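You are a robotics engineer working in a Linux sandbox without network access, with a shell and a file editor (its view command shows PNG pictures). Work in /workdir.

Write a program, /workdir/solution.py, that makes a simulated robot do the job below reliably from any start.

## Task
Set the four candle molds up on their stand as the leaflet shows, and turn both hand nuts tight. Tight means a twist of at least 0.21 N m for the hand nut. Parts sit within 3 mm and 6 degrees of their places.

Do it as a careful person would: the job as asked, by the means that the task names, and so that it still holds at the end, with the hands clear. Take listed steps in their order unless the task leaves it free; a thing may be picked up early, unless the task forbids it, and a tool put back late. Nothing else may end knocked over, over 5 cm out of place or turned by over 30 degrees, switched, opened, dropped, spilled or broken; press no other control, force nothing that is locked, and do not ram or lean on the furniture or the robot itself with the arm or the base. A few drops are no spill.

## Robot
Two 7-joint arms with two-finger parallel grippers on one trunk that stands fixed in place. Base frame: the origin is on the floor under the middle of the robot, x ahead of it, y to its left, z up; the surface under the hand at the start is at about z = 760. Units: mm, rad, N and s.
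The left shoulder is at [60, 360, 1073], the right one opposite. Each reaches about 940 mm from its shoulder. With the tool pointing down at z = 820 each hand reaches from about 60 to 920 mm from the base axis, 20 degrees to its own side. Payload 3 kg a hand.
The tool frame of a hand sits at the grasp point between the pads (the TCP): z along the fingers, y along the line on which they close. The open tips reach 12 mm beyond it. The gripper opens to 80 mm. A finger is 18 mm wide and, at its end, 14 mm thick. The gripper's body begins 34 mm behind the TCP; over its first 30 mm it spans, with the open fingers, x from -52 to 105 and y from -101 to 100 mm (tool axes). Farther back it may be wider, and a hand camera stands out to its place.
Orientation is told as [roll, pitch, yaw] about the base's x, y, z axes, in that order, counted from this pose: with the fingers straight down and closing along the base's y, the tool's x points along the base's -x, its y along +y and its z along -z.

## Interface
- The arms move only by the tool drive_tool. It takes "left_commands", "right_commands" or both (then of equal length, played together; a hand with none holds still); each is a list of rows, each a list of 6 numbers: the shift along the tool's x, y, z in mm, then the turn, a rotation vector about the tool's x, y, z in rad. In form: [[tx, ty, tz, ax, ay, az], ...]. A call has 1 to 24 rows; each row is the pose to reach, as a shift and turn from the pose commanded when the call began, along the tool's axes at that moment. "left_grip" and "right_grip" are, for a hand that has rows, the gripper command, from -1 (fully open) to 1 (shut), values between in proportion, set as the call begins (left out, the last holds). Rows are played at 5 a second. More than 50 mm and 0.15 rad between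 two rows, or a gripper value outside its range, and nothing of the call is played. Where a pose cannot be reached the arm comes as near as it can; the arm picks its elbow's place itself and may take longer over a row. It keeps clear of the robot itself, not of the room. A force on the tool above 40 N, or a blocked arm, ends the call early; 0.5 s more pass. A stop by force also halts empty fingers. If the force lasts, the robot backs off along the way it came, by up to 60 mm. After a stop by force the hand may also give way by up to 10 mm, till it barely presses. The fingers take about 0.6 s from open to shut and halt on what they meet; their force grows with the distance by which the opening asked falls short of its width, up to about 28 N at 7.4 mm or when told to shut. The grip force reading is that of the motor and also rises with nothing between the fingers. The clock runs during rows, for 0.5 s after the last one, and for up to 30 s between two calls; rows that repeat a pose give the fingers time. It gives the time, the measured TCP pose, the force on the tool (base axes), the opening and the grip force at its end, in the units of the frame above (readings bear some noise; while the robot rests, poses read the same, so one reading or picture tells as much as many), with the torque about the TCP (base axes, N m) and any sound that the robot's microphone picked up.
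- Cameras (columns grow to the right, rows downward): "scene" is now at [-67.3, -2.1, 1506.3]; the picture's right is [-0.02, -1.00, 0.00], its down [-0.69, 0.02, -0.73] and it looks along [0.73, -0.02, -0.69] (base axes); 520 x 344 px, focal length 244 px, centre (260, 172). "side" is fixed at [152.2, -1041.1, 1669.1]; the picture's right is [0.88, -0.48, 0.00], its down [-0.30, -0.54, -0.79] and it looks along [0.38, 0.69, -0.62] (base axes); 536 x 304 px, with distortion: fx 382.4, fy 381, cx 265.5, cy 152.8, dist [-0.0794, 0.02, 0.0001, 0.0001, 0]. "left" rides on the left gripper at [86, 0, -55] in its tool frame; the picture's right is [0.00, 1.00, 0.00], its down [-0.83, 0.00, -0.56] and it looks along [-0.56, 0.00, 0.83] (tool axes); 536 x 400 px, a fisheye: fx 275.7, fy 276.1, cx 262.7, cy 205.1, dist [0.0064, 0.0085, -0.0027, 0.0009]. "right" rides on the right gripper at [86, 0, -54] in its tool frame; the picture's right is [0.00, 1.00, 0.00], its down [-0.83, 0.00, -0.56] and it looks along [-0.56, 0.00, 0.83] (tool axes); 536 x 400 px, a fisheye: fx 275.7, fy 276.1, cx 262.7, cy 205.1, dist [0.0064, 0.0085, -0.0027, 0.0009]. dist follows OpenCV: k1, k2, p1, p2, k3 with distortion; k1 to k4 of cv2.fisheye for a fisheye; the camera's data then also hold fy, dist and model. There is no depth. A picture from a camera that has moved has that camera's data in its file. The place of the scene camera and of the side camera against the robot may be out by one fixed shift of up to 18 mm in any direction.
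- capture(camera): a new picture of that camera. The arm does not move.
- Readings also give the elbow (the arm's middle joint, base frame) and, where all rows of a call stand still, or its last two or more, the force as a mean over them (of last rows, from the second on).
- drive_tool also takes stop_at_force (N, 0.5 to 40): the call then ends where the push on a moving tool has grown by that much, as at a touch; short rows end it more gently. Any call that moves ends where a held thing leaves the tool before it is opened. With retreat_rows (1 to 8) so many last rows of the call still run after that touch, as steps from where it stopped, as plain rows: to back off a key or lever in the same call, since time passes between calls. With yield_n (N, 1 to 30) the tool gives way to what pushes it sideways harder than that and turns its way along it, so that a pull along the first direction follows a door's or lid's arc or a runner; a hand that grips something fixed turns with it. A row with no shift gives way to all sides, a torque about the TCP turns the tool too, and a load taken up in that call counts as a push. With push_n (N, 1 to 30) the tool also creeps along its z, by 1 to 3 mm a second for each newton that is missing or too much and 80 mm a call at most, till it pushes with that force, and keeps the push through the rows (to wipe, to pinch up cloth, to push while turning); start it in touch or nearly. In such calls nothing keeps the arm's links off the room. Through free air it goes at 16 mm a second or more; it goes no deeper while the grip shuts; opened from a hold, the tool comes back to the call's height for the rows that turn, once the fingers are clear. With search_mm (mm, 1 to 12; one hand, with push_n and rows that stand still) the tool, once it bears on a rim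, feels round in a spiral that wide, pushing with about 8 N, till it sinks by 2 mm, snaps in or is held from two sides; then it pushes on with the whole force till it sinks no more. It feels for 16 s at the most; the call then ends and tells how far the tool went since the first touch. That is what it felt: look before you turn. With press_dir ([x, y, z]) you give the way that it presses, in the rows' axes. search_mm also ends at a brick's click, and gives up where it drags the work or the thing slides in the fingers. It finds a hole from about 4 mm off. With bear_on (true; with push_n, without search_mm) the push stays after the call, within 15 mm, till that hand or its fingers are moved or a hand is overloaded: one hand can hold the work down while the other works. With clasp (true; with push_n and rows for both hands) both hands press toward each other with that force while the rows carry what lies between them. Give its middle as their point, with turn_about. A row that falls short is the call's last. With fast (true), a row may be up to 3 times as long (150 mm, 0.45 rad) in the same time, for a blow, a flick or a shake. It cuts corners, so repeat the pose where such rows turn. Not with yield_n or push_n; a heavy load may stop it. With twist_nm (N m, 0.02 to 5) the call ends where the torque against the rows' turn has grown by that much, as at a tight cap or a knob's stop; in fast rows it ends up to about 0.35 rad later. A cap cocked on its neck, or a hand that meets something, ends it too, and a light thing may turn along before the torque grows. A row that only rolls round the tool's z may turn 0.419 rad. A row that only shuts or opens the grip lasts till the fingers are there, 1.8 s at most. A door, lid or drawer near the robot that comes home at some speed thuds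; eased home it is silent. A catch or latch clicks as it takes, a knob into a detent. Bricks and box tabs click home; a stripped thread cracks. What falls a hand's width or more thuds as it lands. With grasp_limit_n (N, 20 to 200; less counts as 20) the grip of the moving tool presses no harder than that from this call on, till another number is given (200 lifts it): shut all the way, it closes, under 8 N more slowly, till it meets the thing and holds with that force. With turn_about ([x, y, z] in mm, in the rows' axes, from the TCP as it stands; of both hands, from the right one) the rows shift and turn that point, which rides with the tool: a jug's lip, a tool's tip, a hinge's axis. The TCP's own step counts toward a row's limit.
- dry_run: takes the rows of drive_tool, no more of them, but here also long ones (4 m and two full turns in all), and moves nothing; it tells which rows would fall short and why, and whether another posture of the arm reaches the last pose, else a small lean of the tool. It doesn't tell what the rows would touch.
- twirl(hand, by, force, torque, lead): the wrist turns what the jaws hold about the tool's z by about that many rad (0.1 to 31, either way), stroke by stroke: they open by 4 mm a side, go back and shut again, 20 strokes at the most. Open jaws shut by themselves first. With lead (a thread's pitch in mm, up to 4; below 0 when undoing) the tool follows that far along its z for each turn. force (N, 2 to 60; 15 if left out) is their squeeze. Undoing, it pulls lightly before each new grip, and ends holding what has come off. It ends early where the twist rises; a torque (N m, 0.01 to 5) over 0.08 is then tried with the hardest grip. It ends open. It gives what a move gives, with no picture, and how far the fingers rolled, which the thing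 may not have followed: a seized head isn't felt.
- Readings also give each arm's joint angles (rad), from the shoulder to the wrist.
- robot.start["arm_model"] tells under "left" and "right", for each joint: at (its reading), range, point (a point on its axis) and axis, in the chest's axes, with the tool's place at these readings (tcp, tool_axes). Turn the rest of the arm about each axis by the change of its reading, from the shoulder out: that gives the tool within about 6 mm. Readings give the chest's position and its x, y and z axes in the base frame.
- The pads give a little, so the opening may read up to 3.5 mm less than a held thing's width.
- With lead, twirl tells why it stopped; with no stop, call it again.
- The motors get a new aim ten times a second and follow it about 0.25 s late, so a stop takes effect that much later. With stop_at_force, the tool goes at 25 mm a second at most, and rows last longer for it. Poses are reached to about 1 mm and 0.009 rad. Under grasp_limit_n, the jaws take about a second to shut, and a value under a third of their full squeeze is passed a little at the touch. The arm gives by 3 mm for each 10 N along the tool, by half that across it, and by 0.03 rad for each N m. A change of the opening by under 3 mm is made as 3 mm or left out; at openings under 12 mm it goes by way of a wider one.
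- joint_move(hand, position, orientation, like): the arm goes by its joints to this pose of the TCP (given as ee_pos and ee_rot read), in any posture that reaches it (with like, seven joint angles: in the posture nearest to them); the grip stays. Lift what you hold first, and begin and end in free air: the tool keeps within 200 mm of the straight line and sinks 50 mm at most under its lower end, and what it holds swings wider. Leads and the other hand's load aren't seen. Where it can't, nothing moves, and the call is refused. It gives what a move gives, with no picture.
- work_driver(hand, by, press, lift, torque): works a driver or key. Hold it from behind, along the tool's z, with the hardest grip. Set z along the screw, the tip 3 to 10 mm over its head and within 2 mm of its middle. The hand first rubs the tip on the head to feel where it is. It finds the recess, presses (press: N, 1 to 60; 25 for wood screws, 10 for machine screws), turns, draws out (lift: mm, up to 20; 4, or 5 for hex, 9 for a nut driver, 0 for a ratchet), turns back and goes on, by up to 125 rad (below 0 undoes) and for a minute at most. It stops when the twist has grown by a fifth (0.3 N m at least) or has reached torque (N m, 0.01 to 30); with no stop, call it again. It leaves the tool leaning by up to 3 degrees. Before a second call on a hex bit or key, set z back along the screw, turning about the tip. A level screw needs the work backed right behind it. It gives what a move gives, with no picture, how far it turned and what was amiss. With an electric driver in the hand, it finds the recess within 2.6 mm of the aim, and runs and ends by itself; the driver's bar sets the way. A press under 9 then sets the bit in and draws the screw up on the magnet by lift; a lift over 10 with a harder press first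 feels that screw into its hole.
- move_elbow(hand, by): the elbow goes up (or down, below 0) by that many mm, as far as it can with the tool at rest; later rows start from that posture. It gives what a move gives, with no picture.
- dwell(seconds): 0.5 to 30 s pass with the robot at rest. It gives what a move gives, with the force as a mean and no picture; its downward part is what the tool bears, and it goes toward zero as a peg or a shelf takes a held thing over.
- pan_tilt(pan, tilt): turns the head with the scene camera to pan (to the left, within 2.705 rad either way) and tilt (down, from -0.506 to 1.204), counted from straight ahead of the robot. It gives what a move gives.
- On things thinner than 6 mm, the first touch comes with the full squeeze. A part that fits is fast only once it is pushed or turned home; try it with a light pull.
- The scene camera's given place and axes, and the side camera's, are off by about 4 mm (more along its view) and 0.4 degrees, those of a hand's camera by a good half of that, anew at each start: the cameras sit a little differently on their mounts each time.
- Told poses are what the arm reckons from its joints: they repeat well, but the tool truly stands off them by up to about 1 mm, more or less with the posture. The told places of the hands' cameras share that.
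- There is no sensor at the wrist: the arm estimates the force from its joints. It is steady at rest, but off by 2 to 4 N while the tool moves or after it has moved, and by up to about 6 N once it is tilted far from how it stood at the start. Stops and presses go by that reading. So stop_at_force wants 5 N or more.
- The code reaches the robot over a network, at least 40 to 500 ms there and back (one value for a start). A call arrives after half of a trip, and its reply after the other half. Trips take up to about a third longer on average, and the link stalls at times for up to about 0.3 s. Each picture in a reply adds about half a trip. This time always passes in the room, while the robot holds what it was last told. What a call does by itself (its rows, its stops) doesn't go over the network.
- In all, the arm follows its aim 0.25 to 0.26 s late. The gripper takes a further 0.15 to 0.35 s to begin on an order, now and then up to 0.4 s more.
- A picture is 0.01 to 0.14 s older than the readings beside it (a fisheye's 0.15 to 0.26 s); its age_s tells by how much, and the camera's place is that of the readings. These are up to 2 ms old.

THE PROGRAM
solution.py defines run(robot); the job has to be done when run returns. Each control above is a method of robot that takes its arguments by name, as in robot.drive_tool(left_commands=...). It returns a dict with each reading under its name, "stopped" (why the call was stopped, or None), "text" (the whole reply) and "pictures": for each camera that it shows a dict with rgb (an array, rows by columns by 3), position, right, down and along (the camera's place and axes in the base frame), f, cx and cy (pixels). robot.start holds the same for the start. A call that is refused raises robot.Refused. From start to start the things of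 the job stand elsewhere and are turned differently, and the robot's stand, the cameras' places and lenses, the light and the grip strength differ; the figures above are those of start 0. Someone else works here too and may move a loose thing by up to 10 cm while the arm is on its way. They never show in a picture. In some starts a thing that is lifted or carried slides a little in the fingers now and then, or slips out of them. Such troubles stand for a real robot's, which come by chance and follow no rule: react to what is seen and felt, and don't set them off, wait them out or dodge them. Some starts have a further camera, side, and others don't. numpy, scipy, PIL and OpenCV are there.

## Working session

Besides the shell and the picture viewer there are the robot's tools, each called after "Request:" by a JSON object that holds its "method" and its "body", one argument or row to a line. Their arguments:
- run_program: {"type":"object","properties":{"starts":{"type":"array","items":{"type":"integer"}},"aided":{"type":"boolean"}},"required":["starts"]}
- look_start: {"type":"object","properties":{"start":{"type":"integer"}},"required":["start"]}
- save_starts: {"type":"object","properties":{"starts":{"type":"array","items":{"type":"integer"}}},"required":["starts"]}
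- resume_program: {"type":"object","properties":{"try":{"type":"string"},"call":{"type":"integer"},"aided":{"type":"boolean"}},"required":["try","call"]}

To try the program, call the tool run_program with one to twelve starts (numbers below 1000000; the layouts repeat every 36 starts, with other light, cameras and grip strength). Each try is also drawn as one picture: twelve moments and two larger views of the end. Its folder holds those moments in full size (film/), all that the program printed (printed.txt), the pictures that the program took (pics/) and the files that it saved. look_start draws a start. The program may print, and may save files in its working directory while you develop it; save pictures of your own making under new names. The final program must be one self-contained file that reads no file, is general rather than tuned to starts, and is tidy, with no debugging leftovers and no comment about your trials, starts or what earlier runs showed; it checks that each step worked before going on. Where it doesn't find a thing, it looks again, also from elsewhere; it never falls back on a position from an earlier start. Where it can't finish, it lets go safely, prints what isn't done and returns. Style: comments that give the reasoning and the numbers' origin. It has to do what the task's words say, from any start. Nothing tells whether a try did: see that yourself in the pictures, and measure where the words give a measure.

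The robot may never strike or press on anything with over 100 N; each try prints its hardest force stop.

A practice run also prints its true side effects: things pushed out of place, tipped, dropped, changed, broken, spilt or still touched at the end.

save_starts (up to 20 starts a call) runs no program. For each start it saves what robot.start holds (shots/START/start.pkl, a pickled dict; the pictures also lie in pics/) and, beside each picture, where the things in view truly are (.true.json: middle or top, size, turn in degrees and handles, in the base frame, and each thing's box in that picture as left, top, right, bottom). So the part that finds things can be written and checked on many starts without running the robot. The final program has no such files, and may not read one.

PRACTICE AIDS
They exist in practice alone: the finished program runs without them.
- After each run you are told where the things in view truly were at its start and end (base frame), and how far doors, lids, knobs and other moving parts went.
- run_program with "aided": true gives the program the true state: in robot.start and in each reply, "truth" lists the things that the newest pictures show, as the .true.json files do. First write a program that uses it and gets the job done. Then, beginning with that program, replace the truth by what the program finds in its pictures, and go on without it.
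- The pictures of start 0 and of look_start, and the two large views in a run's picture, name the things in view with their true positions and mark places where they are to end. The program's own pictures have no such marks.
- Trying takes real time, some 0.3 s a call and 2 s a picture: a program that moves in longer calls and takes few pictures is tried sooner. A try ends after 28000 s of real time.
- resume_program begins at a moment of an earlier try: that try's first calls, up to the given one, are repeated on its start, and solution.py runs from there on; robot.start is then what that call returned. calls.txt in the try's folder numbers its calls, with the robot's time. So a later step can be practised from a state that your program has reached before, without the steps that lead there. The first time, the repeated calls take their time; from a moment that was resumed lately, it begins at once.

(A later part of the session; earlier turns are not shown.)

Request:
{"method": "run_program", "body": {
  "starts": [0,3,10,17,33,32],
  "aided": true
}}

```text
start 0: the program ran to its end; ended at 1212 s after 424 calls; force stops 0; side effects: none; picture: runs/014_start0/film.png
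truly, at the start (base frame, mm): mold plug middle [741.0, 36.0, 784.0], turned -178.0 degrees; wick pin middle [860.0, -373.0, 837.0], turned -90.0 degrees; mold tube middle [853.0, 77.0, 812.0], turned 93.0 degrees; mold plug middle [878.0, 184.0, 784.0], turned 102.0 degrees; wick pin middle [858.0, -428.0, 837.0], turned -90.0 degrees; mold tube middle [738.0, 135.0, 812.0], turned -97.0 degrees; mold plug middle [683.0, 43.0, 784.0], turned -7.0 degrees; wick pin middle [812.0, -373.0, 837.0], turned -90.0 degrees; mold tube middle [795.0, 55.0, 812.0], turned -90.0 degrees; mold plug middle [632.0, 195.0, 784.0], turned 77.0 degrees; wick pin middle [811.0, -428.0, 837.0], turned -90.0 degrees; mold tube middle [719.0, 194.0, 812.0], turned 86.0 degrees; clamp bar middle [670.0, -160.0, 789.0], turned -90.0 degrees; hand nut middle [615.0, -369.0, 780.0], turned -125.0 degrees; hand nut middle [689.0, -523.0, 780.0], turned 98.0 degrees; blue project board middle [740.0, -160.0, 780.0], turned -90.0 degrees
truly, at the end (base frame, mm): mold plug middle [800.0, -64.0, 804.0], turned -128.0 degrees; wick pin middle [799.0, -66.0, 857.0], turned -84.0 degrees; mold tube middle [800.0, -63.0, 846.0], turned -173.0 degrees; mold plug middle [799.0, -129.0, 804.0], turned 164.0 degrees; wick pin middle [802.0, -129.0, 857.0], turned -100.0 degrees; mold tube middle [800.0, -128.0, 846.0], turned 162.0 degrees; mold plug middle [800.0, -192.0, 804.0], turned 15.0 degrees; wick pin middle [800.0, -194.0, 857.0], turned -71.0 degrees; mold tube middle [800.0, -192.0, 846.0], turned -80.0 degrees; mold plug middle [800.0, -256.0, 804.0], turned -75.0 degrees; wick pin middle [801.0, -254.0, 857.0], turned -57.0 degrees; mold tube middle [800.0, -256.0, 846.0], turned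 -8.0 degrees; clamp bar middle [798.0, -161.0, 891.0], turned -90.0 degrees; hand nut middle [799.0, -20.0, 904.0], turned 62.0 degrees; hand nut middle [799.0, -300.0, 904.0], turned 102.0 degrees; teal t-shirt middle [691.0, 489.0, 791.0], its own corners (two of the hem, then the upper outer ends) [[659.0, 478.0, 769.0], [685.0, 471.0, 761.0], [749.0, 403.0, 761.0], [664.0, 589.0, 762.0]], the middle of its top edge [735.0, 506.0, 762.0], 21% lying open
Looking again: the stand is not where it was seen
Done.

start 3: the program ran to its end; ended at 696 s after 269 calls; force stops 0; side effects: none; picture: runs/014_start3/film.png
truly, at the start (base frame, mm): mold plug middle [720.0, 55.0, 784.0], turned -90.0 degrees; wick pin middle [860.0, -373.0, 837.0], turned -90.0 degrees; mold tube middle [871.0, 39.0, 812.0], turned -108.0 degrees; mold plug middle [720.0, 130.0, 784.0], turned -90.0 degrees; wick pin middle [858.0, -428.0, 837.0], turned -90.0 degrees; mold tube middle [859.0, 184.0, 812.0], turned -17.0 degrees; mold plug middle [666.0, 214.0, 781.0], turned 131.0 degrees; wick pin middle [812.0, -373.0, 837.0], turned -90.0 degrees; mold tube middle [777.0, 55.0, 812.0], turned -94.0 degrees; mold plug middle [564.0, 114.0, 780.0], turned -14.0 degrees; wick pin middle [811.0, -428.0, 837.0], turned -90.0 degrees; mold tube middle [779.0, 167.0, 812.0], turned 141.0 degrees; clamp bar middle [670.0, -160.0, 789.0], turned -90.0 degrees; hand nut middle [630.0, -375.0, 780.0], turned -90.0 degrees; hand nut middle [700.0, -445.0, 780.0], turned -90.0 degrees; blue project board middle [740.0, -160.0, 780.0], turned -90.0 degrees
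truly, at the end (base frame, mm): mold plug middle [720.0, 55.0, 784.0], turned -90.0 degrees; wick pin middle [860.0, -373.0, 837.0], turned -90.0 degrees; mold tube middle [871.0, 39.0, 812.0], turned -108.0 degrees; mold plug middle [720.0, 130.0, 784.0], turned -90.0 degrees; wick pin middle [858.0, -428.0, 837.0], turned -90.0 degrees; mold tube middle [859.0, 184.0, 812.0], turned -17.0 degrees; mold plug middle [666.0, 214.0, 781.0], turned 131.0 degrees; wick pin middle [812.0, -373.0, 837.0], turned -90.0 degrees; mold tube middle [777.0, 55.0, 812.0], turned -94.0 degrees; mold plug middle [564.0, 114.0, 780.0], turned -14.0 degrees; wick pin middle [811.0, -428.0, 837.0], turned -90.0 degrees; mold tube middle [779.0, 167.0, 812.0], turned 141.0 degrees; clamp bar middle [670.0, -160.0, 789.0], turned -90.0 degrees; hand nut middle [630.0, -375.0, 780.0], turned -90.0 degrees; hand nut middle [700.0, -445.0, 780.0], turned -90.0 degrees; teal t-shirt middle [691.0, 489.0, 791.0], its own corners (two of the hem, then the upper outer ends) [[659.0, 478.0, 769.0], [685.0, 471.0, 761.0], [749.0, 403.0, 761.0], [664.0, 589.0, 762.0]], the middle of its top edge [735.0, 506.0, 762.0], 21% lying open
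Looking again: a plug is not where it was seen
Looking again: a plug is not where it was seen
Looking again: a plug is not where it was seen
Looking again: a plug is not where it was seen
Looking again: a plug is not where it was seen
Not done: 4 plug(s) not in place, 4 pin(s) not in place, 4 tube(s) not in place, 1 bar(s) not in place, 2 nut(s) not in place, the nuts not tight

start 10: the program ran to its end; ended at 407 s after 197 calls; force stops 0; side effects: mold tube0 is still touched; picture: runs/014_start10/film.png
truly, at the start (base frame, mm): mold plug middle [718.0, 19.0, 784.0], turned -102.0 degrees; wick pin middle [860.0, -423.0, 837.0], turned -90.0 degrees; mold tube middle [693.0, 144.0, 812.0], turned -58.0 degrees; mold plug middle [720.0, 80.0, 784.0], turned -90.0 degrees; wick pin middle [858.0, -478.0, 837.0], turned -90.0 degrees; mold tube middle [779.0, 64.0, 812.0], turned -70.0 degrees; mold plug middle [581.0, 32.0, 784.0], turned -120.0 degrees; wick pin middle [812.0, -423.0, 837.0], turned -90.0 degrees; mold tube middle [784.0, -10.0, 812.0], turned -139.0 degrees; mold plug middle [650.0, 9.0, 784.0], turned -19.0 degrees; wick pin middle [811.0, -478.0, 837.0], turned -90.0 degrees; mold tube middle [826.0, 149.0, 812.0], turned 51.0 degrees; clamp bar middle [670.0, -210.0, 789.0], turned -90.0 degrees; hand nut middle [588.0, -416.0, 780.0], turned -100.0 degrees; hand nut middle [669.0, -561.0, 780.0], turned -41.0 degrees; teal t-shirt middle [691.0, 439.0, 791.0], its own corners (two of the hem, then the upper outer ends) [[659.0, 428.0, 769.0], [685.0, 421.0, 761.0], [749.0, 353.0, 761.0], [664.0, 539.0, 762.0]], the middle of its top edge [735.0, 456.0, 762.0], 21% lying open
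truly, at the end (base frame, mm): mold plug middle [800.0, -305.0, 804.0], turned 105.0 degrees; wick pin middle [802.0, -113.0, 857.0], turned -107.0 degrees; mold tube middle [693.0, 144.0, 954.0], turned -58.0 degrees; mold plug middle [801.0, -114.0, 804.0], turned 60.0 degrees; wick pin middle [799.0, -307.0, 857.0], turned -160.0 degrees; mold tube middle [779.0, 64.0, 812.0], turned -70.0 degrees; mold plug middle [800.0, -178.0, 804.0], turned -175.0 degrees; wick pin middle [801.0, -180.0, 857.0], turned -70.0 degrees; mold tube middle [784.0, -10.0, 812.0], turned -139.0 degrees; mold plug middle [801.0, -242.0, 804.0], turned -9.0 degrees; wick pin middle [800.0, -240.0, 857.0], turned -70.0 degrees; mold tube middle [826.0, 149.0, 812.0], turned 51.0 degrees; clamp bar middle [670.0, -210.0, 789.0], turned -90.0 degrees; hand nut middle [588.0, -416.0, 780.0], turned -100.0 degrees; hand nut middle [669.0, -561.0, 780.0], turned -41.0 degrees; teal t-shirt middle [691.0, 439.0, 791.0], its own corners (two of the hem, then the upper outer ends) [[659.0, 428.0, 769.0], [685.0, 421.0, 761.0], [749.0, 353.0, 761.0], [664.0, 539.0, 762.0]], the middle of its top edge [735.0, 456.0, 762.0], 21% lying open
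Trying again: the right arm did not get to its goal: None
Looking again: the right arm did not get to its goal: None
Looking again: the right arm did not get to its goal: None
Looking again: the right arm did not get to its goal: None
Looking again: the right arm did not get to its goal: None
Looking again: the right arm did not get to its goal: None
The hand is not parked: the right arm did not get to its goal: None
Not done: 4 tube(s) not in place, 1 bar(s) not in place, 2 nut(s) not in place, the nuts not tight

start 17: the program ran to its end; ended at 1687 s after 654 calls; force stops 0; side effects: none; picture: runs/014_start17/film.png
truly, at the start (base frame, mm): mold plug middle [774.0, 164.0, 784.0], turned -64.0 degrees; wick pin middle [860.0, -273.0, 837.0], turned -90.0 degrees; mold tube middle [865.0, 155.0, 812.0], turned -90.0 degrees; mold plug middle [704.0, 223.0, 784.0], turned 98.0 degrees; wick pin middle [858.0, -328.0, 837.0], turned -90.0 degrees; mold tube middle [869.0, 217.0, 812.0], turned 48.0 degrees; mold plug middle [847.0, 316.0, 780.0], turned 137.0 degrees; wick pin middle [812.0, -273.0, 837.0], turned -90.0 degrees; mold tube middle [775.0, 297.0, 812.0], turned 54.0 degrees; mold plug middle [661.0, 160.0, 784.0], turned -61.0 degrees; wick pin middle [811.0, -328.0, 837.0], turned -90.0 degrees; mold tube middle [694.0, 290.0, 812.0], turned 66.0 degrees; clamp bar middle [670.0, -60.0, 789.0], turned -90.0 degrees; hand nut middle [610.0, -110.0, 780.0], turned -103.0 degrees; hand nut middle [685.0, -435.0, 774.0], turned 60.0 degrees; teal t-shirt middle [691.0, 589.0, 791.0], its own corners (two of the hem, then the upper outer ends) [[659.0, 578.0, 769.0], [685.0, 571.0, 761.0], [749.0, 503.0, 761.0], [664.0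, 689.0, 762.0]], the middle of its top edge [735.0, 606.0, 762.0], 21% lying open
truly, at the end (base frame, mm): mold plug middle [799.0, -28.0, 804.0], turned -59.0 degrees; wick pin middle [802.0, 33.0, 857.0], turned -82.0 degrees; mold tube middle [801.0, 36.0, 846.0], turned 161.0 degrees; mold plug middle [801.0, 35.0, 804.0], turned 27.0 degrees; wick pin middle [801.0, -26.0, 857.0], turned -50.0 degrees; mold tube middle [800.0, -93.0, 846.0], turned 118.0 degrees; mold plug middle [799.0, -93.0, 804.0], turned 32.0 degrees; wick pin middle [799.0, -158.0, 857.0], turned -81.0 degrees; mold tube middle [800.0, -29.0, 846.0], turned 48.0 degrees; mold plug middle [798.0, -156.0, 804.0], turned -134.0 degrees; wick pin middle [800.0, -95.0, 857.0], turned -154.0 degrees; mold tube middle [798.0, -156.0, 846.0], turned -144.0 degrees; clamp bar middle [799.0, -59.0, 891.0], turned -91.0 degrees; hand nut middle [797.0, -200.0, 904.0], turned 153.0 degrees; hand nut middle [801.0, 80.0, 904.0], turned 132.0 degrees; teal t-shirt middle [691.0, 589.0, 791.0], its own corners (two of the hem, then the upper outer ends) [[659.0, 578.0, 769.0], [685.0, 571.0, 761.0], [749.0, 503.0, 761.0], [664.0, 689.0, 762.0]], the middle of its top edge [735.0, 606.0, 762.0], 21% lying open
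Looking again: no plug was found that a hand can take to the stand
Trying again: the tube does not go into its place
Looking again: the tube does not go into its place
Looking again: the stand is not where it was seen
Done.

start 33: the program ran to its end; ended at 993 s after 437 calls; force stops 0; side effects: none; picture: runs/014_start33/film.png
truly, at the start (base frame, mm): mold plug middle [875.0, 54.0, 784.0], turned 101.0 degrees; wick pin middle [860.0, -373.0, 837.0], turned -90.0 degrees; mold tube middle [880.0, 203.0, 812.0], turned 23.0 degrees; mold plug middle [737.0, 192.0, 784.0], turned 132.0 degrees; wick pin middle [858.0, -428.0, 837.0], turned -90.0 degrees; mold tube middle [865.0, 130.0, 812.0], turned -90.0 degrees; mold plug middle [650.0, 140.0, 784.0], turned 140.0 degrees; wick pin middle [812.0, -373.0, 837.0], turned -90.0 degrees; mold tube middle [782.0, 63.0, 812.0], turned -59.0 degrees; mold plug middle [593.0, -16.0, 784.0], turned 4.0 degrees; wick pin middle [811.0, -428.0, 837.0], turned -90.0 degrees; mold tube middle [795.0, 130.0, 812.0], turned -90.0 degrees; clamp bar middle [670.0, -160.0, 789.0], turned -90.0 degrees; hand nut middle [639.0, -406.0, 780.0], turned 177.0 degrees; hand nut middle [700.0, -445.0, 780.0], turned -90.0 degrees; teal t-shirt middle [691.0, 489.0, 791.0], its own corners (two of the hem, then the upper outer ends) [[659.0, 478.0, 769.0], [685.0, 471.0, 761.0], [749.0, 403.0, 761.0], [664.0, 589.0, 762.0]], the middle of its top edge [735.0, 506.0, 762.0], 21% lying open
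truly, at the end (base frame, mm): mold plug middle [875.0, 54.0, 784.0], turned 101.0 degrees; wick pin middle [862.0, -373.0, 837.0], turned -90.0 degrees; mold tube middle [880.0, 203.0, 812.0], turned 23.0 degrees; mold plug middle [800.0, -128.0, 804.0], turned -149.0 degrees; wick pin middle [857.0, -428.0, 837.0], turned -90.0 degrees; mold tube middle [665.0, 119.0, 812.0], turned 0.0 degrees; mold plug middle [801.0, -193.0, 805.0], turned 109.0 degrees; wick pin middle [813.0, -372.0, 837.0], turned -90.0 degrees; mold tube middle [724.0, 30.0, 812.0], turned -59.0 degrees; mold plug middle [800.0, -256.0, 804.0], turned 34.0 degrees; wick pin middle [813.0, -427.0, 837.0], turned -90.0 degrees; mold tube middle [785.0, 135.0, 812.0], turned -85.0 degrees; clamp bar middle [670.0, -160.0, 789.0], turned -90.0 degrees; hand nut middle [639.0, -406.0, 780.0], turned 177.0 degrees; hand nut middle [700.0, -445.0, 780.0], turned -90.0 degrees; teal t-shirt middle [691.0, 489.0, 791.0], its own corners (two of the hem, then the upper outer ends) [[659.0, 478.0, 769.0], [685.0, 471.0, 761.0], [749.0, 403.0, 761.0], [664.0, 589.0, 762.0]], the middle of its top edge [735.0, 506.0, 762.0], 21% lying open
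Looking again: no plug was found that a hand can take to the stand
Looking again: no plug was found that a hand can take to the stand
Looking again: no plug was found that a hand can take to the stand
Looking again: no plug was found that a hand can take to the stand
Looking again: no plug was found that a hand can take to the stand
Not done: 1 plug(s) not in place, 4 pin(s) not in place, 4 tube(s) not in place, 1 bar(s) not in place, 2 nut(s) not in place, the nuts not tight

start 32: the program ran to its end; ended at 1345 s after 452 calls; force stops 0; side effects: none; picture: runs/014_start32/film.png
truly, at the start (base frame, mm): mold plug middle [720.0, 105.0, 784.0], turned -90.0 degrees; wick pin middle [860.0, -323.0, 837.0], turned -90.0 degrees; mold tube middle [824.0, 99.0, 812.0], turned 71.0 degrees; mold plug middle [703.0, 168.0, 784.0], turned 116.0 degrees; wick pin middle [858.0, -378.0, 837.0], turned -90.0 degrees; mold tube middle [865.0, 180.0, 812.0], turned -90.0 degrees; mold plug middle [581.0, 150.0, 784.0], turned 50.0 degrees; wick pin middle [812.0, -323.0, 837.0], turned -90.0 degrees; mold tube middle [878.0, 245.0, 812.0], turned -6.0 degrees; mold plug middle [601.0, -39.0, 784.0], turned -64.0 degrees; wick pin middle [811.0, -378.0, 837.0], turned -90.0 degrees; mold tube middle [786.0, 225.0, 812.0], turned -46.0 degrees; clamp bar middle [670.0, -110.0, 789.0], turned -90.0 degrees; hand nut middle [600.0, -325.0, 780.0], turned 97.0 degrees; hand nut middle [705.0, -486.0, 773.0], turned -147.0 degrees
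truly, at the end (base frame, mm): mold plug middle [800.0, -78.0, 804.0], turned -129.0 degrees; wick pin middle [802.0, -14.0, 857.0], turned -44.0 degrees; mold tube middle [800.0, -14.0, 846.0], turned -9.0 degrees; mold plug middle [800.0, -14.0, 805.0], turned 136.0 degrees; wick pin middle [800.0, -76.0, 857.0], turned -64.0 degrees; mold tube middle [800.0, -141.0, 846.0], turned -130.0 degrees; mold plug middle [799.0, -142.0, 804.0], turned 20.0 degrees; wick pin middle [801.0, -204.0, 857.0], turned -73.0 degrees; mold tube middle [799.0, -205.0, 846.0], turned -95.0 degrees; mold plug middle [800.0, -205.0, 804.0], turned -14.0 degrees; wick pin middle [799.0, -140.0, 857.0], turned -60.0 degrees; mold tube middle [800.0, -78.0, 846.0], turned -47.0 degrees; clamp bar middle [799.0, -111.0, 891.0], turned -90.0 degrees; hand nut middle [799.0, -250.0, 904.0], turned 1.0 degrees; hand nut middle [799.0, 30.0, 905.0], turned 161.0 degrees; teal t-shirt middle [691.0, 539.0, 791.0], its own corners (two of the hem, then the upper outer ends) [[659.0, 528.0, 769.0], [685.0, 521.0, 761.0], [749.0, 453.0, 761.0], [664.0, 639.0, 762.0]], the middle of its top edge [735.0, 556.0, 762.0], 21% lying open
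Looking again: the stand is not where it was seen
Done.
```

```bash
cd /workdir; for s in 0 32 17; do echo == $s; awk '/MOVE turn/{f=1} f' runs/014_start$s/log.txt | grep -v "feel 10 False" | cut -c1-215; done
```

```text
== 0
[379 776s] MOVE turn 140.0 False
[382 780s]    stand [ 800.2 -160.2  772.6] -0.16 0.91/170
[382 780s]    placed nut 140.0 True [-0.1 -0.1  0.2] 0.90/80 err [-0.5 -0.4  0.3] tilt 0.0/0
[384 853s]   stop twirl None ['fingers rolled: 20.944', 'strokes: 7'] [799.1, -20.6, 920.2] [-0.1, -0.1, 0.21]
[385 917s]   stop twirl None ['fingers rolled: 12.706', 'strokes: 6'] [797.9, -20.6, 917.5] [0.21, -0.07, -0.06]
[389 926s]    stand [ 799.1 -160.1  772.7] 0.33 0.94/148
[389 926s]    placed nut 140.0 True [-0.  -0.1 -6.5] 0.82/80 err [ 0.2 -0.3  0.6] tilt 0.0/0
[389 926s] MOVE turn -140.0 True
[393 935s]    stand [ 798.9 -159.4  772.6] 0.26 0.88/182
[393 935s]    placed nut -140.0 True [0.  0.3 0.6] 0.39/80 err [-0.4  0.9  0.7] tilt 0.0/0
[395 1005s]   stop twirl None ['fingers rolled: 18.5', 'strokes: 7'] [799.5, -300.6, 918.7] [-0.09, -0.08, 0.04]
[396 1069s]   stop twirl None ['fingers rolled: 15.708', 'strokes: 6'] [799.4, -300.7, 915.0] [0.13, -0.17, 0.14]
[397 1105s]   stop twirl the twist at the wrist rose to the torque asked for ['fingers rolled: 3.997', 'strokes: 4'] [799.5, -299.1, 913.6] [-0.09, -0.05, 0.07]
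[401 1111s]    stand [ 799.1 -159.7  772.7] 0.14 0.87/174
[401 1111s]    placed nut -140.0 True [-0.1  0.2 -6.7] 0.78/80 err [0.3 0.5 1.5] tilt 0.0/0
[401 1111s] MOVE turn 140.0 True
[405 1121s]    stand [ 798.5 -160.2  772.6] 0.18 0.78/165
[405 1121s]    placed nut 140.0 True [-0.1 -0.1 -6.5] 0.69/80 err [-0.  -0.2  0.6] tilt 0.0/0
[407 1157s]   stop twirl the twist at the wrist rose to the torque asked for ['fingers rolled: 7.069', 'strokes: 4'] [796.9, -22.0, 915.0] [0.0, -0.07, 0.17]
[412 1169s]    stand [ 798.6 -160.3  772.6] 0.16 0.85/184
[412 1169s]    placed nut 140.0 True [-0.  -0.1 -7.2] 0.76/80 err [ 0.1 -0.4  0.9] tilt 0.0/0
[412 1169s] MOVE turn -140.0 True
[416 1179s]    stand [ 799.1 -159.4  772.6] 0.15 0.93/166
[416 1179s]    placed nut -140.0 True [ 0.   0.2 -6.7] 0.81/80 err [0.4 0.7 1.4] tilt 0.0/0
[418 1199s]   stop twirl the twist at the wrist rose to the torque asked for ['fingers rolled: 1.1', 'strokes: 3'] [799.4, -301.0, 915.4] [-0.02, 0.1, 0.08]
[422 1206s]    stand [ 799.  -159.7  772.6] 0.05 0.88/179
[422 1206s]    placed nut -140.0 True [ 0.   0.2 -6.7] 0.84/80 err [0.1 0.5 1.5] tilt 0.0/0
[424 1212s] PRINT Done.
[424 1212s] END cpu 71 elbow 357.1 [('bar', 0.0), ('nut', -140.0), ('nut', 140.0), ('pin', -96.0), ('pin', -32.0), ('pin', 32.0), ('pin', 96.0), ('plug', -96.0), ('plug', -32.0), ('plug', 32.0), ('plug', 96.0), ('tu
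== 32
[407 888s] MOVE turn 140.0 False
[410 892s]    stand [ 798.8 -110.8  774.1] -0.12 0.89/119
[410 892s]    placed nut 140.0 True [-0.1  0.3  0.2] 0.35/80 err [-0.9 -0.5  1.8] tilt 0.0/0
[412 961s]   stop twirl None ['fingers rolled: 15.708', 'strokes: 6'] [799.9, 29.9, 921.0] [0.04, -0.04, -0.24]
[413 1026s]   stop twirl None ['fingers rolled: 15.708', 'strokes: 6'] [799.4, 30.8, 918.4] [0.18, -0.07, -0.01]
[414 1051s]   stop twirl None ['fingers rolled: 2.129', 'strokes: 3'] [799.1, 30.8, 918.6] [0.11, -0.09, -0.01]
[418 1058s]    stand [ 798.5 -109.3  774.1] -0.12 0.93/121
[418 1058s]    placed nut 140.0 True [ 0.1  0.1 -6.6] 0.84/80 err [-1.1  0.8  2. ] tilt 0.0/0
[418 1058s] MOVE turn -140.0 True
[422 1069s]    stand [ 798.  -109.8  774.1] -0.11 0.91/183
[422 1069s]    placed nut -140.0 True [0.  0.4 0.7] 0.30/80 err [-1.3  0.6  2.3] tilt 0.0/0
[424 1140s]   stop twirl None ['fingers rolled: 18.151', 'strokes: 7'] [798.8, -249.5, 920.8] [-0.41, -0.08, 0.09]
[425 1205s]   stop twirl None ['fingers rolled: 15.882', 'strokes: 6'] [798.4, -249.7, 917.9] [-0.3, 0.16, -0.03]
[426 1245s]   stop twirl the twist at the wrist rose to the torque asked for ['fingers rolled: 4.869', 'strokes: 4'] [798.7, -249.3, 916.6] [-0.47, 0.19, 0.12]
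[430 1252s]    stand [ 797.9 -109.9  774. ] -0.19 0.96/177
[430 1252s]    placed nut -140.0 True [-0.   0.3 -7.1] 0.93/80 err [-1.6  0.3  2.4] tilt 0.0/0
[430 1252s] MOVE turn 140.0 True
[434 1262s]    stand [ 798.3 -110.1  774. ] -0.15 0.92/185
[434 1262s]    placed nut 140.0 True [ 0.1  0.3 -6.7] 0.86/80 err [-1.2  0.2  1.8] tilt 0.0/0
[436 1294s]   stop twirl the twist at the wrist rose to the torque asked for ['fingers rolled: 2.251', 'strokes: 3'] [798.8, 30.6, 917.1] [0.28, -0.4, -0.31]
[440 1302s]    stand [ 797.5 -110.   774. ] -0.09 0.89/151
[440 1302s]    placed nut 140.0 True [ 0.   0.3 -7. ] 0.88/80 err [-1.2  0.3  1.5] tilt 0.0/0
[440 1302s] MOVE turn -140.0 True
[444 1313s]    stand [ 797.6 -109.8  774. ] -0.06 0.94/175
[444 1313s]    placed nut -140.0 True [-0.   0.2 -6.9] 0.86/80 err [-1.6  0.4  2.6] tilt 0.0/0
[446 1332s]   stop twirl the twist at the wrist rose to the torque asked for ['fingers rolled: 0.384', 'strokes: 2'] [797.5, -249.8, 915.9] [-0.22, 0.13, 0.13]
[450 1339s]    stand [ 797.5 -109.7  774.1] 0.03 0.91/177
[450 1339s]    placed nut -140.0 True [-0.   0.3 -7.1] 0.93/80 err [-1.5  0.5  2.5] tilt 0.0/0
[452 1344s] PRINT Done.
[452 1344s] END cpu 117 elbow 381.1 [('bar', 0.0), ('nut', -140.0), ('nut', 140.0), ('pin', -96.0), ('pin', -32.0), ('pin', 32.0), ('pin', 96.0), ('plug', -96.0), ('plug', -32.0), ('plug', 32.0), ('plug', 96.0), ('t
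== 17
[610 1277s] MOVE turn 140.0 False
[613 1280s]    stand [800.3 -60.1 773.3] -0.17 0.96/91
[613 1280s]    placed nut 140.0 True [-0.2 -0.3  0.1] 0.91/80 err [ 0.6 -0.4  0.9] tilt 0.0/0
[615 1349s]   stop twirl None ['fingers rolled: 18.326', 'strokes: 7'] [800.7, 79.7, 918.3] [-0.05, 0.01, -0.02]
[616 1413s]   stop twirl None ['fingers rolled: 15.027', 'strokes: 6'] [801.0, 80.1, 915.1] [-0.06, 0.11, -0.07]
[620 1420s]    stand [800.4 -59.7 773.3] -0.43 0.96/91
[620 1420s]    placed nut 140.0 True [-0.2 -0.2 -6.6] 0.74/80 err [1.2 0.1 1.2] tilt 0.0/0
[620 1420s] MOVE turn -140.0 True
[624 1429s]    stand [799.3 -60.4 773.3] -0.26 0.94/163
[624 1429s]    placed nut -140.0 True [-0.1  0.4  0.4] 0.29/80 err [-0.5 -0.1  1.2] tilt 0.0/0
[626 1498s]   stop twirl None ['fingers rolled: 18.675', 'strokes: 7'] [797.8, -200.4, 918.5] [-0.03, -0.07, 0.06]
[627 1562s]   stop twirl None ['fingers rolled: 15.708', 'strokes: 6'] [796.9, -200.1, 915.8] [-0.09, -0.11, -0.12]
[628 1598s]   stop twirl the twist at the wrist rose to the torque asked for ['fingers rolled: 3.211', 'strokes: 4'] [796.7, -200.0, 914.8] [0.02, -0.17, -0.14]
[632 1603s]    stand [797.9 -60.9 773.2] -0.70 0.90/163
[632 1603s]    placed nut -140.0 True [-0.1  0.2 -7.3] 0.86/80 err [-0.9 -0.8  1.4] tilt 0.0/0
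[632 1603s] MOVE turn 140.0 True
[636 1611s]    stand [799.  -60.3 773.2] -0.86 0.87/84
[636 1611s]    placed nut 140.0 True [-0.1 -0.2 -6.5] 0.72/80 err [ 1.  -0.5  1.2] tilt 0.0/0
[638 1644s]   stop twirl the twist at the wrist rose to the torque asked for ['fingers rolled: 4.608', 'strokes: 4'] [801.4, 79.1, 915.3] [0.18, -0.1, -0.09]
[642 1650s]    stand [799.7 -60.3 773.3] -1.08 0.91/89
[642 1650s]    placed nut 140.0 True [-0.2 -0.2 -7.5] 0.71/80 err [ 1.2 -0.5  1.3] tilt 0.0/0
[642 1650s] MOVE turn -140.0 True
[646 1659s]    stand [798.4 -60.7 773.2] -0.88 0.95/166
[646 1659s]    placed nut -140.0 True [-0.1  0.1 -6.8] 0.79/80 err [-0.8 -0.6  2. ] tilt 0.0/0
[648 1676s]   stop twirl the twist at the wrist rose to the torque asked for ['fingers rolled: 0.297', 'strokes: 2'] [796.8, -200.0, 914.9] [-0.03, -0.16, -0.11]
[652 1682s]    stand [798.4 -60.9 773.2] -0.89 0.96/151
[652 1682s]    placed nut -140.0 True [-0.1  0.1 -6.7] 0.76/80 err [-0.8 -0.7  2. ] tilt 0.0/0
[654 1687s] PRINT Done.
[654 1687s] END cpu 215 elbow 407.1 [('bar', 0.0), ('nut', -140.0), ('nut', 140.0), ('pin', -96.0), ('pin', -32.0), ('pin', 32.0), ('pin', 96.0), ('plug', -96.0), ('plug', -32.0), ('plug', 32.0), ('plug', 96.0), ('t
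```

```bash
cd /workdir && echo == 3; grep -v "placed plug.*False" runs/014_start3/log.txt | head -22 | cut -c1-330; echo == 10; tail -22 runs/014_start10/log.txt | cut -c1-200;  echo == 33; grep "MOVE\|SURVEY\|PRINT\|inspect" runs/014_start33/log.txt | head -14| cut -c1-300
```

```text
== 3
[18 31s]  calib right [0.8 1.2 2.6] [ 801.  -160.3  773.6] 0.99/2671
[28 49s]  calib left [0.1 0.4 0.4] [ 800.3 -159.8  773.5] 0.98/1501
[36 89s]  inspect plug [565.4 113.4 782.1] 31 0.74/277
[45 115s]  inspect plug [666.2 213.6 782.3] 35 0.81/254
[45 115s] SURVEY board [ 741.  -160.4  760.9] block [ 836.1 -403.1  774.4] pin(811,-428,839|1) pin(812,-373,839|2) pin(859,-428,839|2) pin(861,-373,839|1) tube(777,54,813|0) tube(778,166,813|0) tube(871,38,813|0) tube(858,183,814|0) bar(671,-159,790|0) plug(720,129,786|0) plug(720,54,786|0) nut(701,-445,781|0) nut(631,-375,781|0
[45 115s] MOVE plug right [720.4  54.8 786.1] -> -32.0 cost 5.5 yaw 170->90 lean -15
[49 135s]    follow plug [721.   55.1 773.3] 0.89/94 err [1.  0.1 1.8] tilt 0.0/0
[51 137s]    follow plug [720.8  55.  773.7] 1.00/77 err [ 0.8 -0.   2.2] tilt 0.0/0
[52 140s]    feel 10 False off [-0.1 -0.5 -0. ] gap 42.2 
[53 140s]   FAIL follow a plug is not where it was seen {'stand': '0.98/1501', 'plug': '0.00/0', 'tube': '0.36/437', 'pin': '0.80/188', 'bar': '0.97/985', 'nut': '0.96/314', 'block': '0.94/246', 'board': '0.90/897'}
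[53 140s] PRINT Looking again: a plug is not where it was seen
[89 228s]  inspect plug [666.1 213.8 782.3] 35 0.80/264
[98 253s]  inspect plug [565.1 113.6 781.9] 30 0.91/328
[98 253s] SURVEY board [ 741.  -160.4  760.9] block [ 836.1 -403.1  774.4] pin(811,-429,839|1) pin(812,-373,839|2) pin(859,-428,839|3) pin(861,-373,839|1) tube(858,183,814|0) tube(778,166,814|0) tube(871,38,813|0) tube(776,54,813|0) bar(671,-159,790|0) plug(720,129,786|0) plug(720,54,786|0) nut(701,-445,781|0) nut(631,-375,781|0
[98 253s] MOVE plug right [720.2  54.9 786.3] -> -32.0 cost 5.5 yaw 170->90 lean -15
[102 272s]    follow plug [721.1  55.1 773.6] 0.98/94 err [1.1 0.1 2.1] tilt 0.0/0
[104 274s]    follow plug [721.   54.9 774.1] 0.96/78 err [ 1.  -0.1  2.6] tilt 0.0/0
[105 278s]    feel 10 False off [ 0.1 -0.7  0.3] gap 42.2 
[106 278s]   FAIL follow a plug is not where it was seen {'stand': '0.99/454', 'plug': '0.00/0', 'tube': '0.22/379', 'pin': '0.73/184', 'bar': '0.97/974', 'nut': '0.97/305', 'block': '0.94/246', 'board': '0.90/897'}
[106 278s] PRINT Looking again: a plug is not where it was seen
[143 364s]  inspect plug [835.6 -20.7 770.2] 90 0.59/108
[152 390s]  inspect plug [666.  213.8 782.1] 35 0.78/266
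== 10
[174 366s]    load [-29.    2.  115.3] 0.74/78 [ 800.7 -115.3  825.2] err [ 0.3 -1.4  4.2] tilt 0.9/1
[174 366s]    stand [ 798.9 -210.7  774. ] -0.20 0.99/235
[174 366s]    placed plug 96.0 True [ 0.5 -0.2 -0.2] 0.98/59 err [-1.2 -0.9  1.7] tilt 0.0/0
[175 370s]    feel 6 True off [ 0.  -0.3  6.6] gap 11.7 stopped in row 8 (right hand): the force on the tool changed
[176 371s]    feel 12 True off [ 0.4  0.1 11.9] gap 11.7 stopped in row 4 (right hand): the force on the tool changed
[177 373s]    feel 18 True off [ 1.2  0.9 11.7] gap 12.0 stopped in row 5 (right hand): the force on the tool changed
[180 376s]    stand [ 799.2 -210.8  773.9] -0.24 0.98/231
[180 376s]    placed pin 96.0 True [ 0.9 -0.5  0. ] 0.75/80 err [-0.7 -1.7  1.4] tilt 1.0/1
[180 376s] MOVE tube right [693.3 143.  814. ] -> 32.0 cost 6.4 yaw 150->180 lean -45
[183 387s]    follow tube [691.9 143.5 774.1] 1.00/119 err [-1.1 -0.5  2.1] tilt 0.0/0
[185 390s]    follow tube [691.8 143.7 774.1] 1.00/116 err [-1.2 -0.3  2.1] tilt 0.0/0
[186 393s]    feel 10 False off [-0.2 -0.3  0.5] gap 47.8 
[187 393s]    follow tube [691.6 143.7 774.2] 0.95/118 err [-1.4 -0.3  2.2] tilt 0.0/0
[190 399s] PRINT Trying again: the right arm did not get to its goal: None
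[192 402s] PRINT Looking again: the right arm did not get to its goal: None
[193 402s] PRINT Looking again: the right arm did not get to its goal: None
[194 404s] PRINT Looking again: the right arm did not get to its goal: None
[195 405s] PRINT Looking again: the right arm did not get to its goal: None
[196 406s] PRINT Looking again: the right arm did not get to its goal: None
[197 407s] PRINT The hand is not parked: the right arm did not get to its goal: None
[197 407s] PRINT Not done: 4 tube(s) not in place, 1 bar(s) not in place, 2 nut(s) not in place, the nuts not tight
[197 407s] END cpu 53 elbow 356.8 [('pin', -96.0), ('pin', -32.0), ('pin', 32.0), ('pin', 96.0), ('plug', -96.0), ('plug', -32.0), ('plug', 32.0), ('plug', 96.0)]
== 33
[28 58s] SURVEY board [ 740.3 -161.   761.1] block [ 835.4 -403.8  774.3] pin(811,-429,839|1) pin(811,-374,839|2) pin(858,-429,839|2) pin(860,-374,839|1) tube(864,129,813|0) tube(781,62,814|0) tube(794,128,814|0) tube(878,201,814|0) bar(670,-160,790|0) plug(650,138,786|0) plug(874,53,786|0) plug(592
[28 58s] MOVE plug right [650.  138.8 786.9] -> -32.0 cost 2.2 yaw 90->60 lean -0
[46 111s] MOVE plug right [592.9 -16.8 786.1] -> -96.0 cost 0.6 yaw 30->60 lean -7
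[63 146s] MOVE plug right [736.6 190.9 786.4] -> 32.0 cost 12.3 yaw -160->-80 lean -30
[82 189s] MOVE tube left [864.9 129.1 813.7] -> [665.2 117.6 854.3] cost 6.9 yaw -170->-80 lean -22
[99 231s] MOVE tube left [781.4  62.1 814.3] -> [725.1  28.9 854.6] cost 2.6 yaw -70->-70 lean -0
[113 262s] MOVE tube left [794.4 129.  814.2] -> [785.  134.  854.6] cost 0.6 yaw -60->-60 lean -0
[127 292s] MOVE tube left [784.7 132.9 813.9] -> [785.  134.  854.6] cost 15.0 yaw -60->-60 lean -0
[141 320s] MOVE tube left [784.2 134.8 813.9] -> [785.  134.  854.6] cost 30.0 yaw -60->-60 lean -0
[155 350s] PRINT Looking again: no plug was found that a hand can take to the stand
[183 410s] SURVEY board [ 740.3 -161.   761.1] block [ 835.4 -403.8  774.3] pin(812,-429,839|2) pin(812,-374,839|3) pin(857,-429,839|3) pin(862,-374,839|2) tube(665,118,814|0) tube(783,133,813|0) tube(879,201,813|0) tube(723,28,814|0) bar(670,-161,790|0) plug(874,53,785|0) nut(639,-407,782|0) nut(70
[183 410s] MOVE tube left [784.  133.1 813.7] -> [785.  134.  854.6] cost 0.0 yaw -60->-60 lean -0
[197 448s] MOVE tube left [784.2 134.3 814.1] -> [785.  134.  854.6] cost 15.0 yaw -60->-60 lean -0
[211 476s] MOVE tube left [784.3 133.9 814.1] -> [785.  134.  854.6] cost 30.0 yaw -60->-60 lean -0
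```

```bash
cd /workdir && for s in 0 32 17; do echo == $s; grep -B4 "PRINT" runs/014_start$s/log.txt | grep -v "placed\|Done" | cut -c1-260; done; grep "MOVE\|SURVEY\|inspect" runs/014_start17/log.txt | cut -c1-150
```

```text
== 0
[308 643s]    feel 6 True off [ 0.6 -0.2  5.3] gap 47.5 stopped in row 12 (right hand): the force on the tool change
[309 644s]    feel 12 True off [ 0.3  0.  11.7] gap 47.5 stopped in row 4 (right hand): the force on the tool changed
[310 646s]    feel 18 True off [ 0.5  0.2 11.6] gap 47.5 stopped in row 5 (right hand): the force on the tool changed
[313 650s]   FAIL follow_stand the stand is not where it was seen {'stand': '0.00/0', 'plug': '1.00/15', 'tube': '0.76/114', 'pin': '0.84/80', 'bar': '0.73/119', 'nut': '0.99/160', 'block': '1.00/281', 'board': '0.92/861'}
[313 650s] PRINT Looking again: the stand is not where it was seen
--
[417 1183s]    feel 10 False off [ 0.1 -0.   0.5] gap 42.5 
[418 1199s]   stop twirl the twist at the wrist rose to the torque asked for ['fingers rolled: 1.1', 'strokes: 3'] [799.4, -301.0, 915.4] [-0.02, 0.1, 0.08]
[422 1206s]    stand [ 799.  -159.7  772.6] 0.05 0.88/179
== 32
[298 650s]    feel 6 True off [0.1 0.4 6.1] gap 47.4 stopped in row 11 (right hand): the force on the tool change
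[299 652s]    feel 12 True off [ 0.2  0.1 11.6] gap 47.4 stopped in row 4 (right hand): the force on the tool changed
[300 654s]    feel 18 True off [ 0.1  0.1 11.8] gap 47.4 stopped in row 5 (right hand): the force on the tool changed
[303 657s]   FAIL follow_stand the stand is not where it was seen {'stand': '0.00/0', 'plug': '0.62/13', 'tube': '0.91/112', 'pin': '0.91/78', 'bar': '0.78/125', 'nut': '0.80/251', 'block': '1.00/285', 'board': '0.89/894'}
[303 657s] PRINT Looking again: the stand is not where it was seen
--
[445 1317s]    feel 10 False off [-0.2 -0.4  0. ] gap 41.6 
[446 1332s]   stop twirl the twist at the wrist rose to the torque asked for ['fingers rolled: 0.384', 'strokes: 2'] [797.5, -249.8, 915.9] [-0.22, 0.13, 0.13]
[450 1339s]    stand [ 797.5 -109.7  774.1] 0.03 0.91/177
== 17
[96 216s]    feel 6 True off [-0.4  0.   4.8] gap 25.7 stopped in row 6 (left hand): the force on the tool changed 
[97 217s]    feel 12 True off [-0.2 -0.1 11.9] gap 25.7 stopped in row 3 (left hand): the force on the tool changed 
[100 220s]    stand [799.7 -60.9 772.1] -0.11 0.96/305
[100 220s] PRINT Looking again: no plug was found that a hand can take to the stand
--
[292 598s]    load [-57.9  -5.9  54.6] 0.76/72 [797.5 -27.7 825.8] err [-1.5  2.1  1.8] tilt 0.3/5
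[292 598s]    stand [800.1 -60.5 772.4] -0.08 1.00/171
[293 599s]    feel 6 True off [-0.2  0.2 18. ] gap 35.6 stopped in row 5 (left hand): the force on the tool changed 
[294 601s] PRINT Trying again: the tube does not go into its place
--
[325 645s]    load [-57.6  -4.4  54.3] 0.71/72 [797.1 -29.3 824.1] err [-0.7  2.   2.1] tilt 0.4/4
[325 645s]    stand [800.4 -60.6 772.4] -0.06 0.99/182
[326 647s]    feel 6 True off [-0.1  0.5 18.1] gap 35.6 stopped in row 4 (left hand): the force on the tool changed 
[327 648s] PRINT Looking again: the tube does not go into its place
--
[519 1097s]    load [-0.9  0.4 11.9] 0.85/163 [799.7 -59.4 925.7] err [-1.3  0.6  0.7] tilt 0.7/0
[520 1100s]    feel 6 True off [-0.5  1.1  5.1] gap 47.5 stopped in row 11 (right hand): the force on the tool change
[521 1102s]    feel 12 True off [ 0.4  0.4 11.6] gap 47.5 stopped in row 4 (right hand): the force on the tool changed
[524 1104s]   FAIL follow_stand the stand is not where it was seen {'stand': '0.00/0', 'plug': '1.00/15', 'tube': '0.92/113', 'pin': '0.58/196', 'bar': '0.85/163', 'nut': '0.40/181', 'block': '1.00/248', 'board': '0.90/870'}
[524 1104s] PRINT Looking again: the stand is not where it was seen
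--
[647 1662s]    feel 10 False off [-0.  -0.1 -0.6] gap 42.2 
[648 1676s]   stop twirl the twist at the wrist rose to the torque asked for ['fingers rolled: 0.297', 'strokes: 2'] [796.8, -200.0, 914.9] [-0.03, -0.16, -0.11]
[652 1682s]    stand [798.4 -60.9 773.2] -0.89 0.96/151
[36 94s]  inspect plug [ 828.7 -204.1  777. ] 72 0.45/180
[45 119s]  inspect nut [ 685.5 -435.6  774. ] 51 0.86/253
[45 119s] SURVEY board [740.  -60.6 759.8] block [ 834.6 -303.1  773.5] pin(810,-328,838|1) pin(811,-273,838|2) pin(857,-328,838|2) pin(859,-273,838|1
[45 119s] MOVE plug right [662.3 159.8 785.2] -> -96.0 cost 1.5 yaw -170->120 lean -7
[64 158s] MOVE plug left [705.2 222.5 785.5] -> 96.0 cost 5.5 yaw -70->-140 lean -22
[82 192s] MOVE plug left [774.9 163.6 785.5] -> 32.0 cost 7.0 yaw 180->-170 lean -22
[136 313s]  inspect plug [847.5 315.4 780.8] 31 0.80/255
[146 338s]  inspect nut [ 685.3 -435.8  773.6] 50 0.90/251
[155 363s]  inspect nut [696.2  24.8 782.6] 121 0.46/114
[164 389s]  inspect nut [ 698.2 -103.4  777. ] 15 0.50/119
[164 389s] SURVEY board [740.  -60.6 759.8] block [ 834.6 -303.1  773.5] pin(811,-328,838|2) pin(811,-273,838|2) pin(857,-328,838|3) pin(861,-273,838|
[164 389s] MOVE plug left [847.7 315.7 781.5] -> -32.0 cost 17.9 yaw -108->150 lean -23
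[183 425s] MOVE pin right [ 811.4 -273.8  838.3] -> -96.0 cost 2.8 yaw 40->60 lean -0
[203 461s] MOVE pin right [ 811.7 -328.3  838.4] -> -32.0 cost 2.4 yaw -170->140 lean -7
[220 490s] MOVE pin right [ 857.  -328.3  838.3] -> 32.0 cost 2.7 yaw 120->160 lean -15
[238 517s] MOVE pin right [ 861.  -273.3  838.3] -> 96.0 cost 4.6 yaw 170->180 lean -22
[255 543s] MOVE tube left [695.1 289.4 813.4] -> 32.0 cost 8.2 yaw -160->-180 lean -45
[369 760s]  inspect nut [ 685.6 -435.9  773.8] 49 0.90/251
[378 785s]  inspect nut [696.8  24.4 782.2] 97 0.38/90
[387 811s]  inspect nut [ 702.  -104.6  782.2] 71 0.40/126
[396 837s]  inspect nut [696.7 -18.4 783.3] 30 0.47/121
[405 863s]  inspect nut [ 698.4 -144.2  775.8] 36 0.48/84
[414 889s]  inspect nut [ 639.3 -104.6  785.2] 21 0.40/181
[414 889s] SURVEY board [740.  -60.6 759.8] block [ 834.6 -303.1  773.1] tube(620,143,811|0) tube(869,216,813|0) tube(775,296,813|0) tube(865,154,813|
[414 889s] MOVE tube right [621.  143.8 811.6] -> -96.0 cost 4.8 yaw 130->-90 lean -22
[434 932s] MOVE tube left [775.7 296.3 813.4] -> 32.0 cost 8.4 yaw -170->-180 lean -45
[457 978s] MOVE tube left [869.1 216.6 813.4] -> -32.0 cost 14.1 yaw 110->180 lean -30
[481 1028s] MOVE tube left [865.4 154.6 813.3] -> 96.0 cost 9.1 yaw -160->90 lean -22
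[504 1070s] MOVE bar right [670.  -60.4 789.9] -> 0.0 cost 6.1 yaw 90->90 lean 7
[561 1191s]  inspect nut [ 685.4 -436.1  773.8] 47 0.88/251
[561 1191s] SURVEY board [740.  -60.6 759.8] block [ 834.6 -303.1  773.1] nut(610,-110,780|0) nut(684,-436,774|46) missing {}
[561 1191s] MOVE nut right [ 610.  -110.6  780.7] -> -140.0 cost 1.3 yaw 145->60 lean -0
[578 1221s] MOVE nut right [ 685.  -436.5  774.5] -> [ 618.7 -183.4  792.8] cost 8.6 yaw 92->120 lean -45
[592 1246s] MOVE nut left [ 619.7 -184.5  781.7] -> 140.0 cost 4.1 yaw -104->-70 lean -0
[610 1277s] MOVE turn 140.0 False
[620 1420s] MOVE turn -140.0 True
[632 1603s] MOVE turn 140.0 True
[642 1650s] MOVE turn -140.0 True
```

```bash
cd /workdir && sed -n '/^\[255 .*MOVE/,/^\[294 /p' runs/014_start17/log.txt | grep -v "placed\|stand" | cut -c1-140 | head -24; grep "SURVEY" runs/014_start17/log.txt | cut -c250-; sed -n '/^\[159 .*MOVE\|^\[16[0-9] .*MOVE/,/^\[175 /p' runs/014_start10/log.txt | grep -v "placed\|stand" | cut -c1-140; for s in 0 32 17 10 33; do grep -c "feel 6" runs/014_start$s/log.txt; grep -c "MOVE [pbtn].*-> -\?[0-9]*\.0 " runs/014_start$s/log.txt; done; grep -h SOUND runs/014*/log.txt | cut -c1-150| head
```

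```text
[255 543s] MOVE tube left [695.1 289.4 813.4] -> 32.0 cost 8.2 yaw -160->-180 lean -45
[259 557s]    follow tube [694.5 290.  773.4] 0.93/121 err [0.5 0.  1.4] tilt 0.0/0
[261 559s]    follow tube [694.3 289.9 773.1] 0.97/119 err [ 0.3 -0.1  1.1] tilt 0.0/0
[262 562s]    feel 10 False off [-0.1 -0.2  0.1] gap 48.2 
[263 562s]    follow tube [694.2 289.9 773.1] 0.82/120 err [ 0.2 -0.1  1.1] tilt 0.0/0
[267 569s]    load [-57.4  -3.2  56.5] 0.81/107 [795.2 -25.3 937.8] err [-1.4  1.8  0.7] tilt 3.3/0
[270 578s]    feel 8 False off [-0.5 -0.5  0.3] gap 35.6 
[271 578s]    load [-58.   -7.7  55.3] 0.86/108 [799.1 -24.  825.8] err [-2.1  3.7  0.7] tilt 3.6/3
[272 580s]    feel 6 True off [ 0.3 -1.  17.3] gap 35.6 stopped in row 4 (left hand): the force on the tool changed 
[274 581s]    load [-58.   -7.3  54.9] 0.82/74 [801.  -28.9 825.9] err [-2.   3.2  0.9] tilt 0.2/6
[275 582s]    feel 6 True off [ 0.3  0.2 17.7] gap 35.6 stopped in row 4 (left hand): the force on the tool changed 
[277 584s]    load [-58.   -7.   54.8] 0.83/72 [800.8 -28.3 826.3] err [-2.1  3.   1.3] tilt 0.4/6
[278 585s]    feel 6 True off [-0.5 -0.3 17.9] gap 35.6 stopped in row 4 (left hand): the force on the tool changed 
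[280 586s]    load [-58.   -6.8  54.6] 0.72/72 [798.3 -28.2 826.1] err [-2.5  3.8  1.1] tilt 0.3/6
[281 588s]    feel 6 True off [-0.  -0.9 18.1] gap 35.6 stopped in row 4 (left hand): the force on the tool changed 
[283 589s]    load [-58.   -6.4  54.6] 0.87/71 [802.4 -28.6 826. ] err [-1.7  2.5  1. ] tilt 0.2/6
[284 591s]    feel 6 True off [ 0.2  0.2 18. ] gap 35.6 stopped in row 4 (left hand): the force on the tool changed 
[286 592s]    load [-58.   -6.3  54.7] 0.79/72 [801.  -30.2 826. ] err [-2.1  3.   1. ] tilt 0.4/6
[287 594s]    feel 6 True off [ 0.1  0.3 17.9] gap 35.6 stopped in row 4 (left hand): the force on the tool changed 
[289 595s]    load [-58.   -6.   54.6] 0.81/72 [800.1 -27.4 826. ] err [-1.6  3.   2. ] tilt 0.7/5
[290 596s]    feel 6 True off [-0.2  0.1 17.8] gap 35.6 stopped in row 5 (left hand): the force on the tool changed 
[292 598s]    load [-57.9  -5.9  54.6] 0.76/72 [797.5 -27.7 825.8] err [-1.5  2.1  1.8] tilt 0.3/5
[293 599s]    feel 6 True off [-0.2  0.2 18. ] gap 35.6 stopped in row 5 (left hand): the force on the tool changed 
[294 601s] PRINT Trying again: the tube does not go into its place
) plug(705,222,785|0) plug(774,163,785|0) plug(662,159,785|0) nut(609,-110,780|0) plug(828,-200,775|68) nut(685,-435,774|50) missing {}
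0) plug(847,315,781|31) nut(685,-435,774|49) nut(695,-104,780|109) missing {}


19
15
20
15
31
16
10
9
3
3
```

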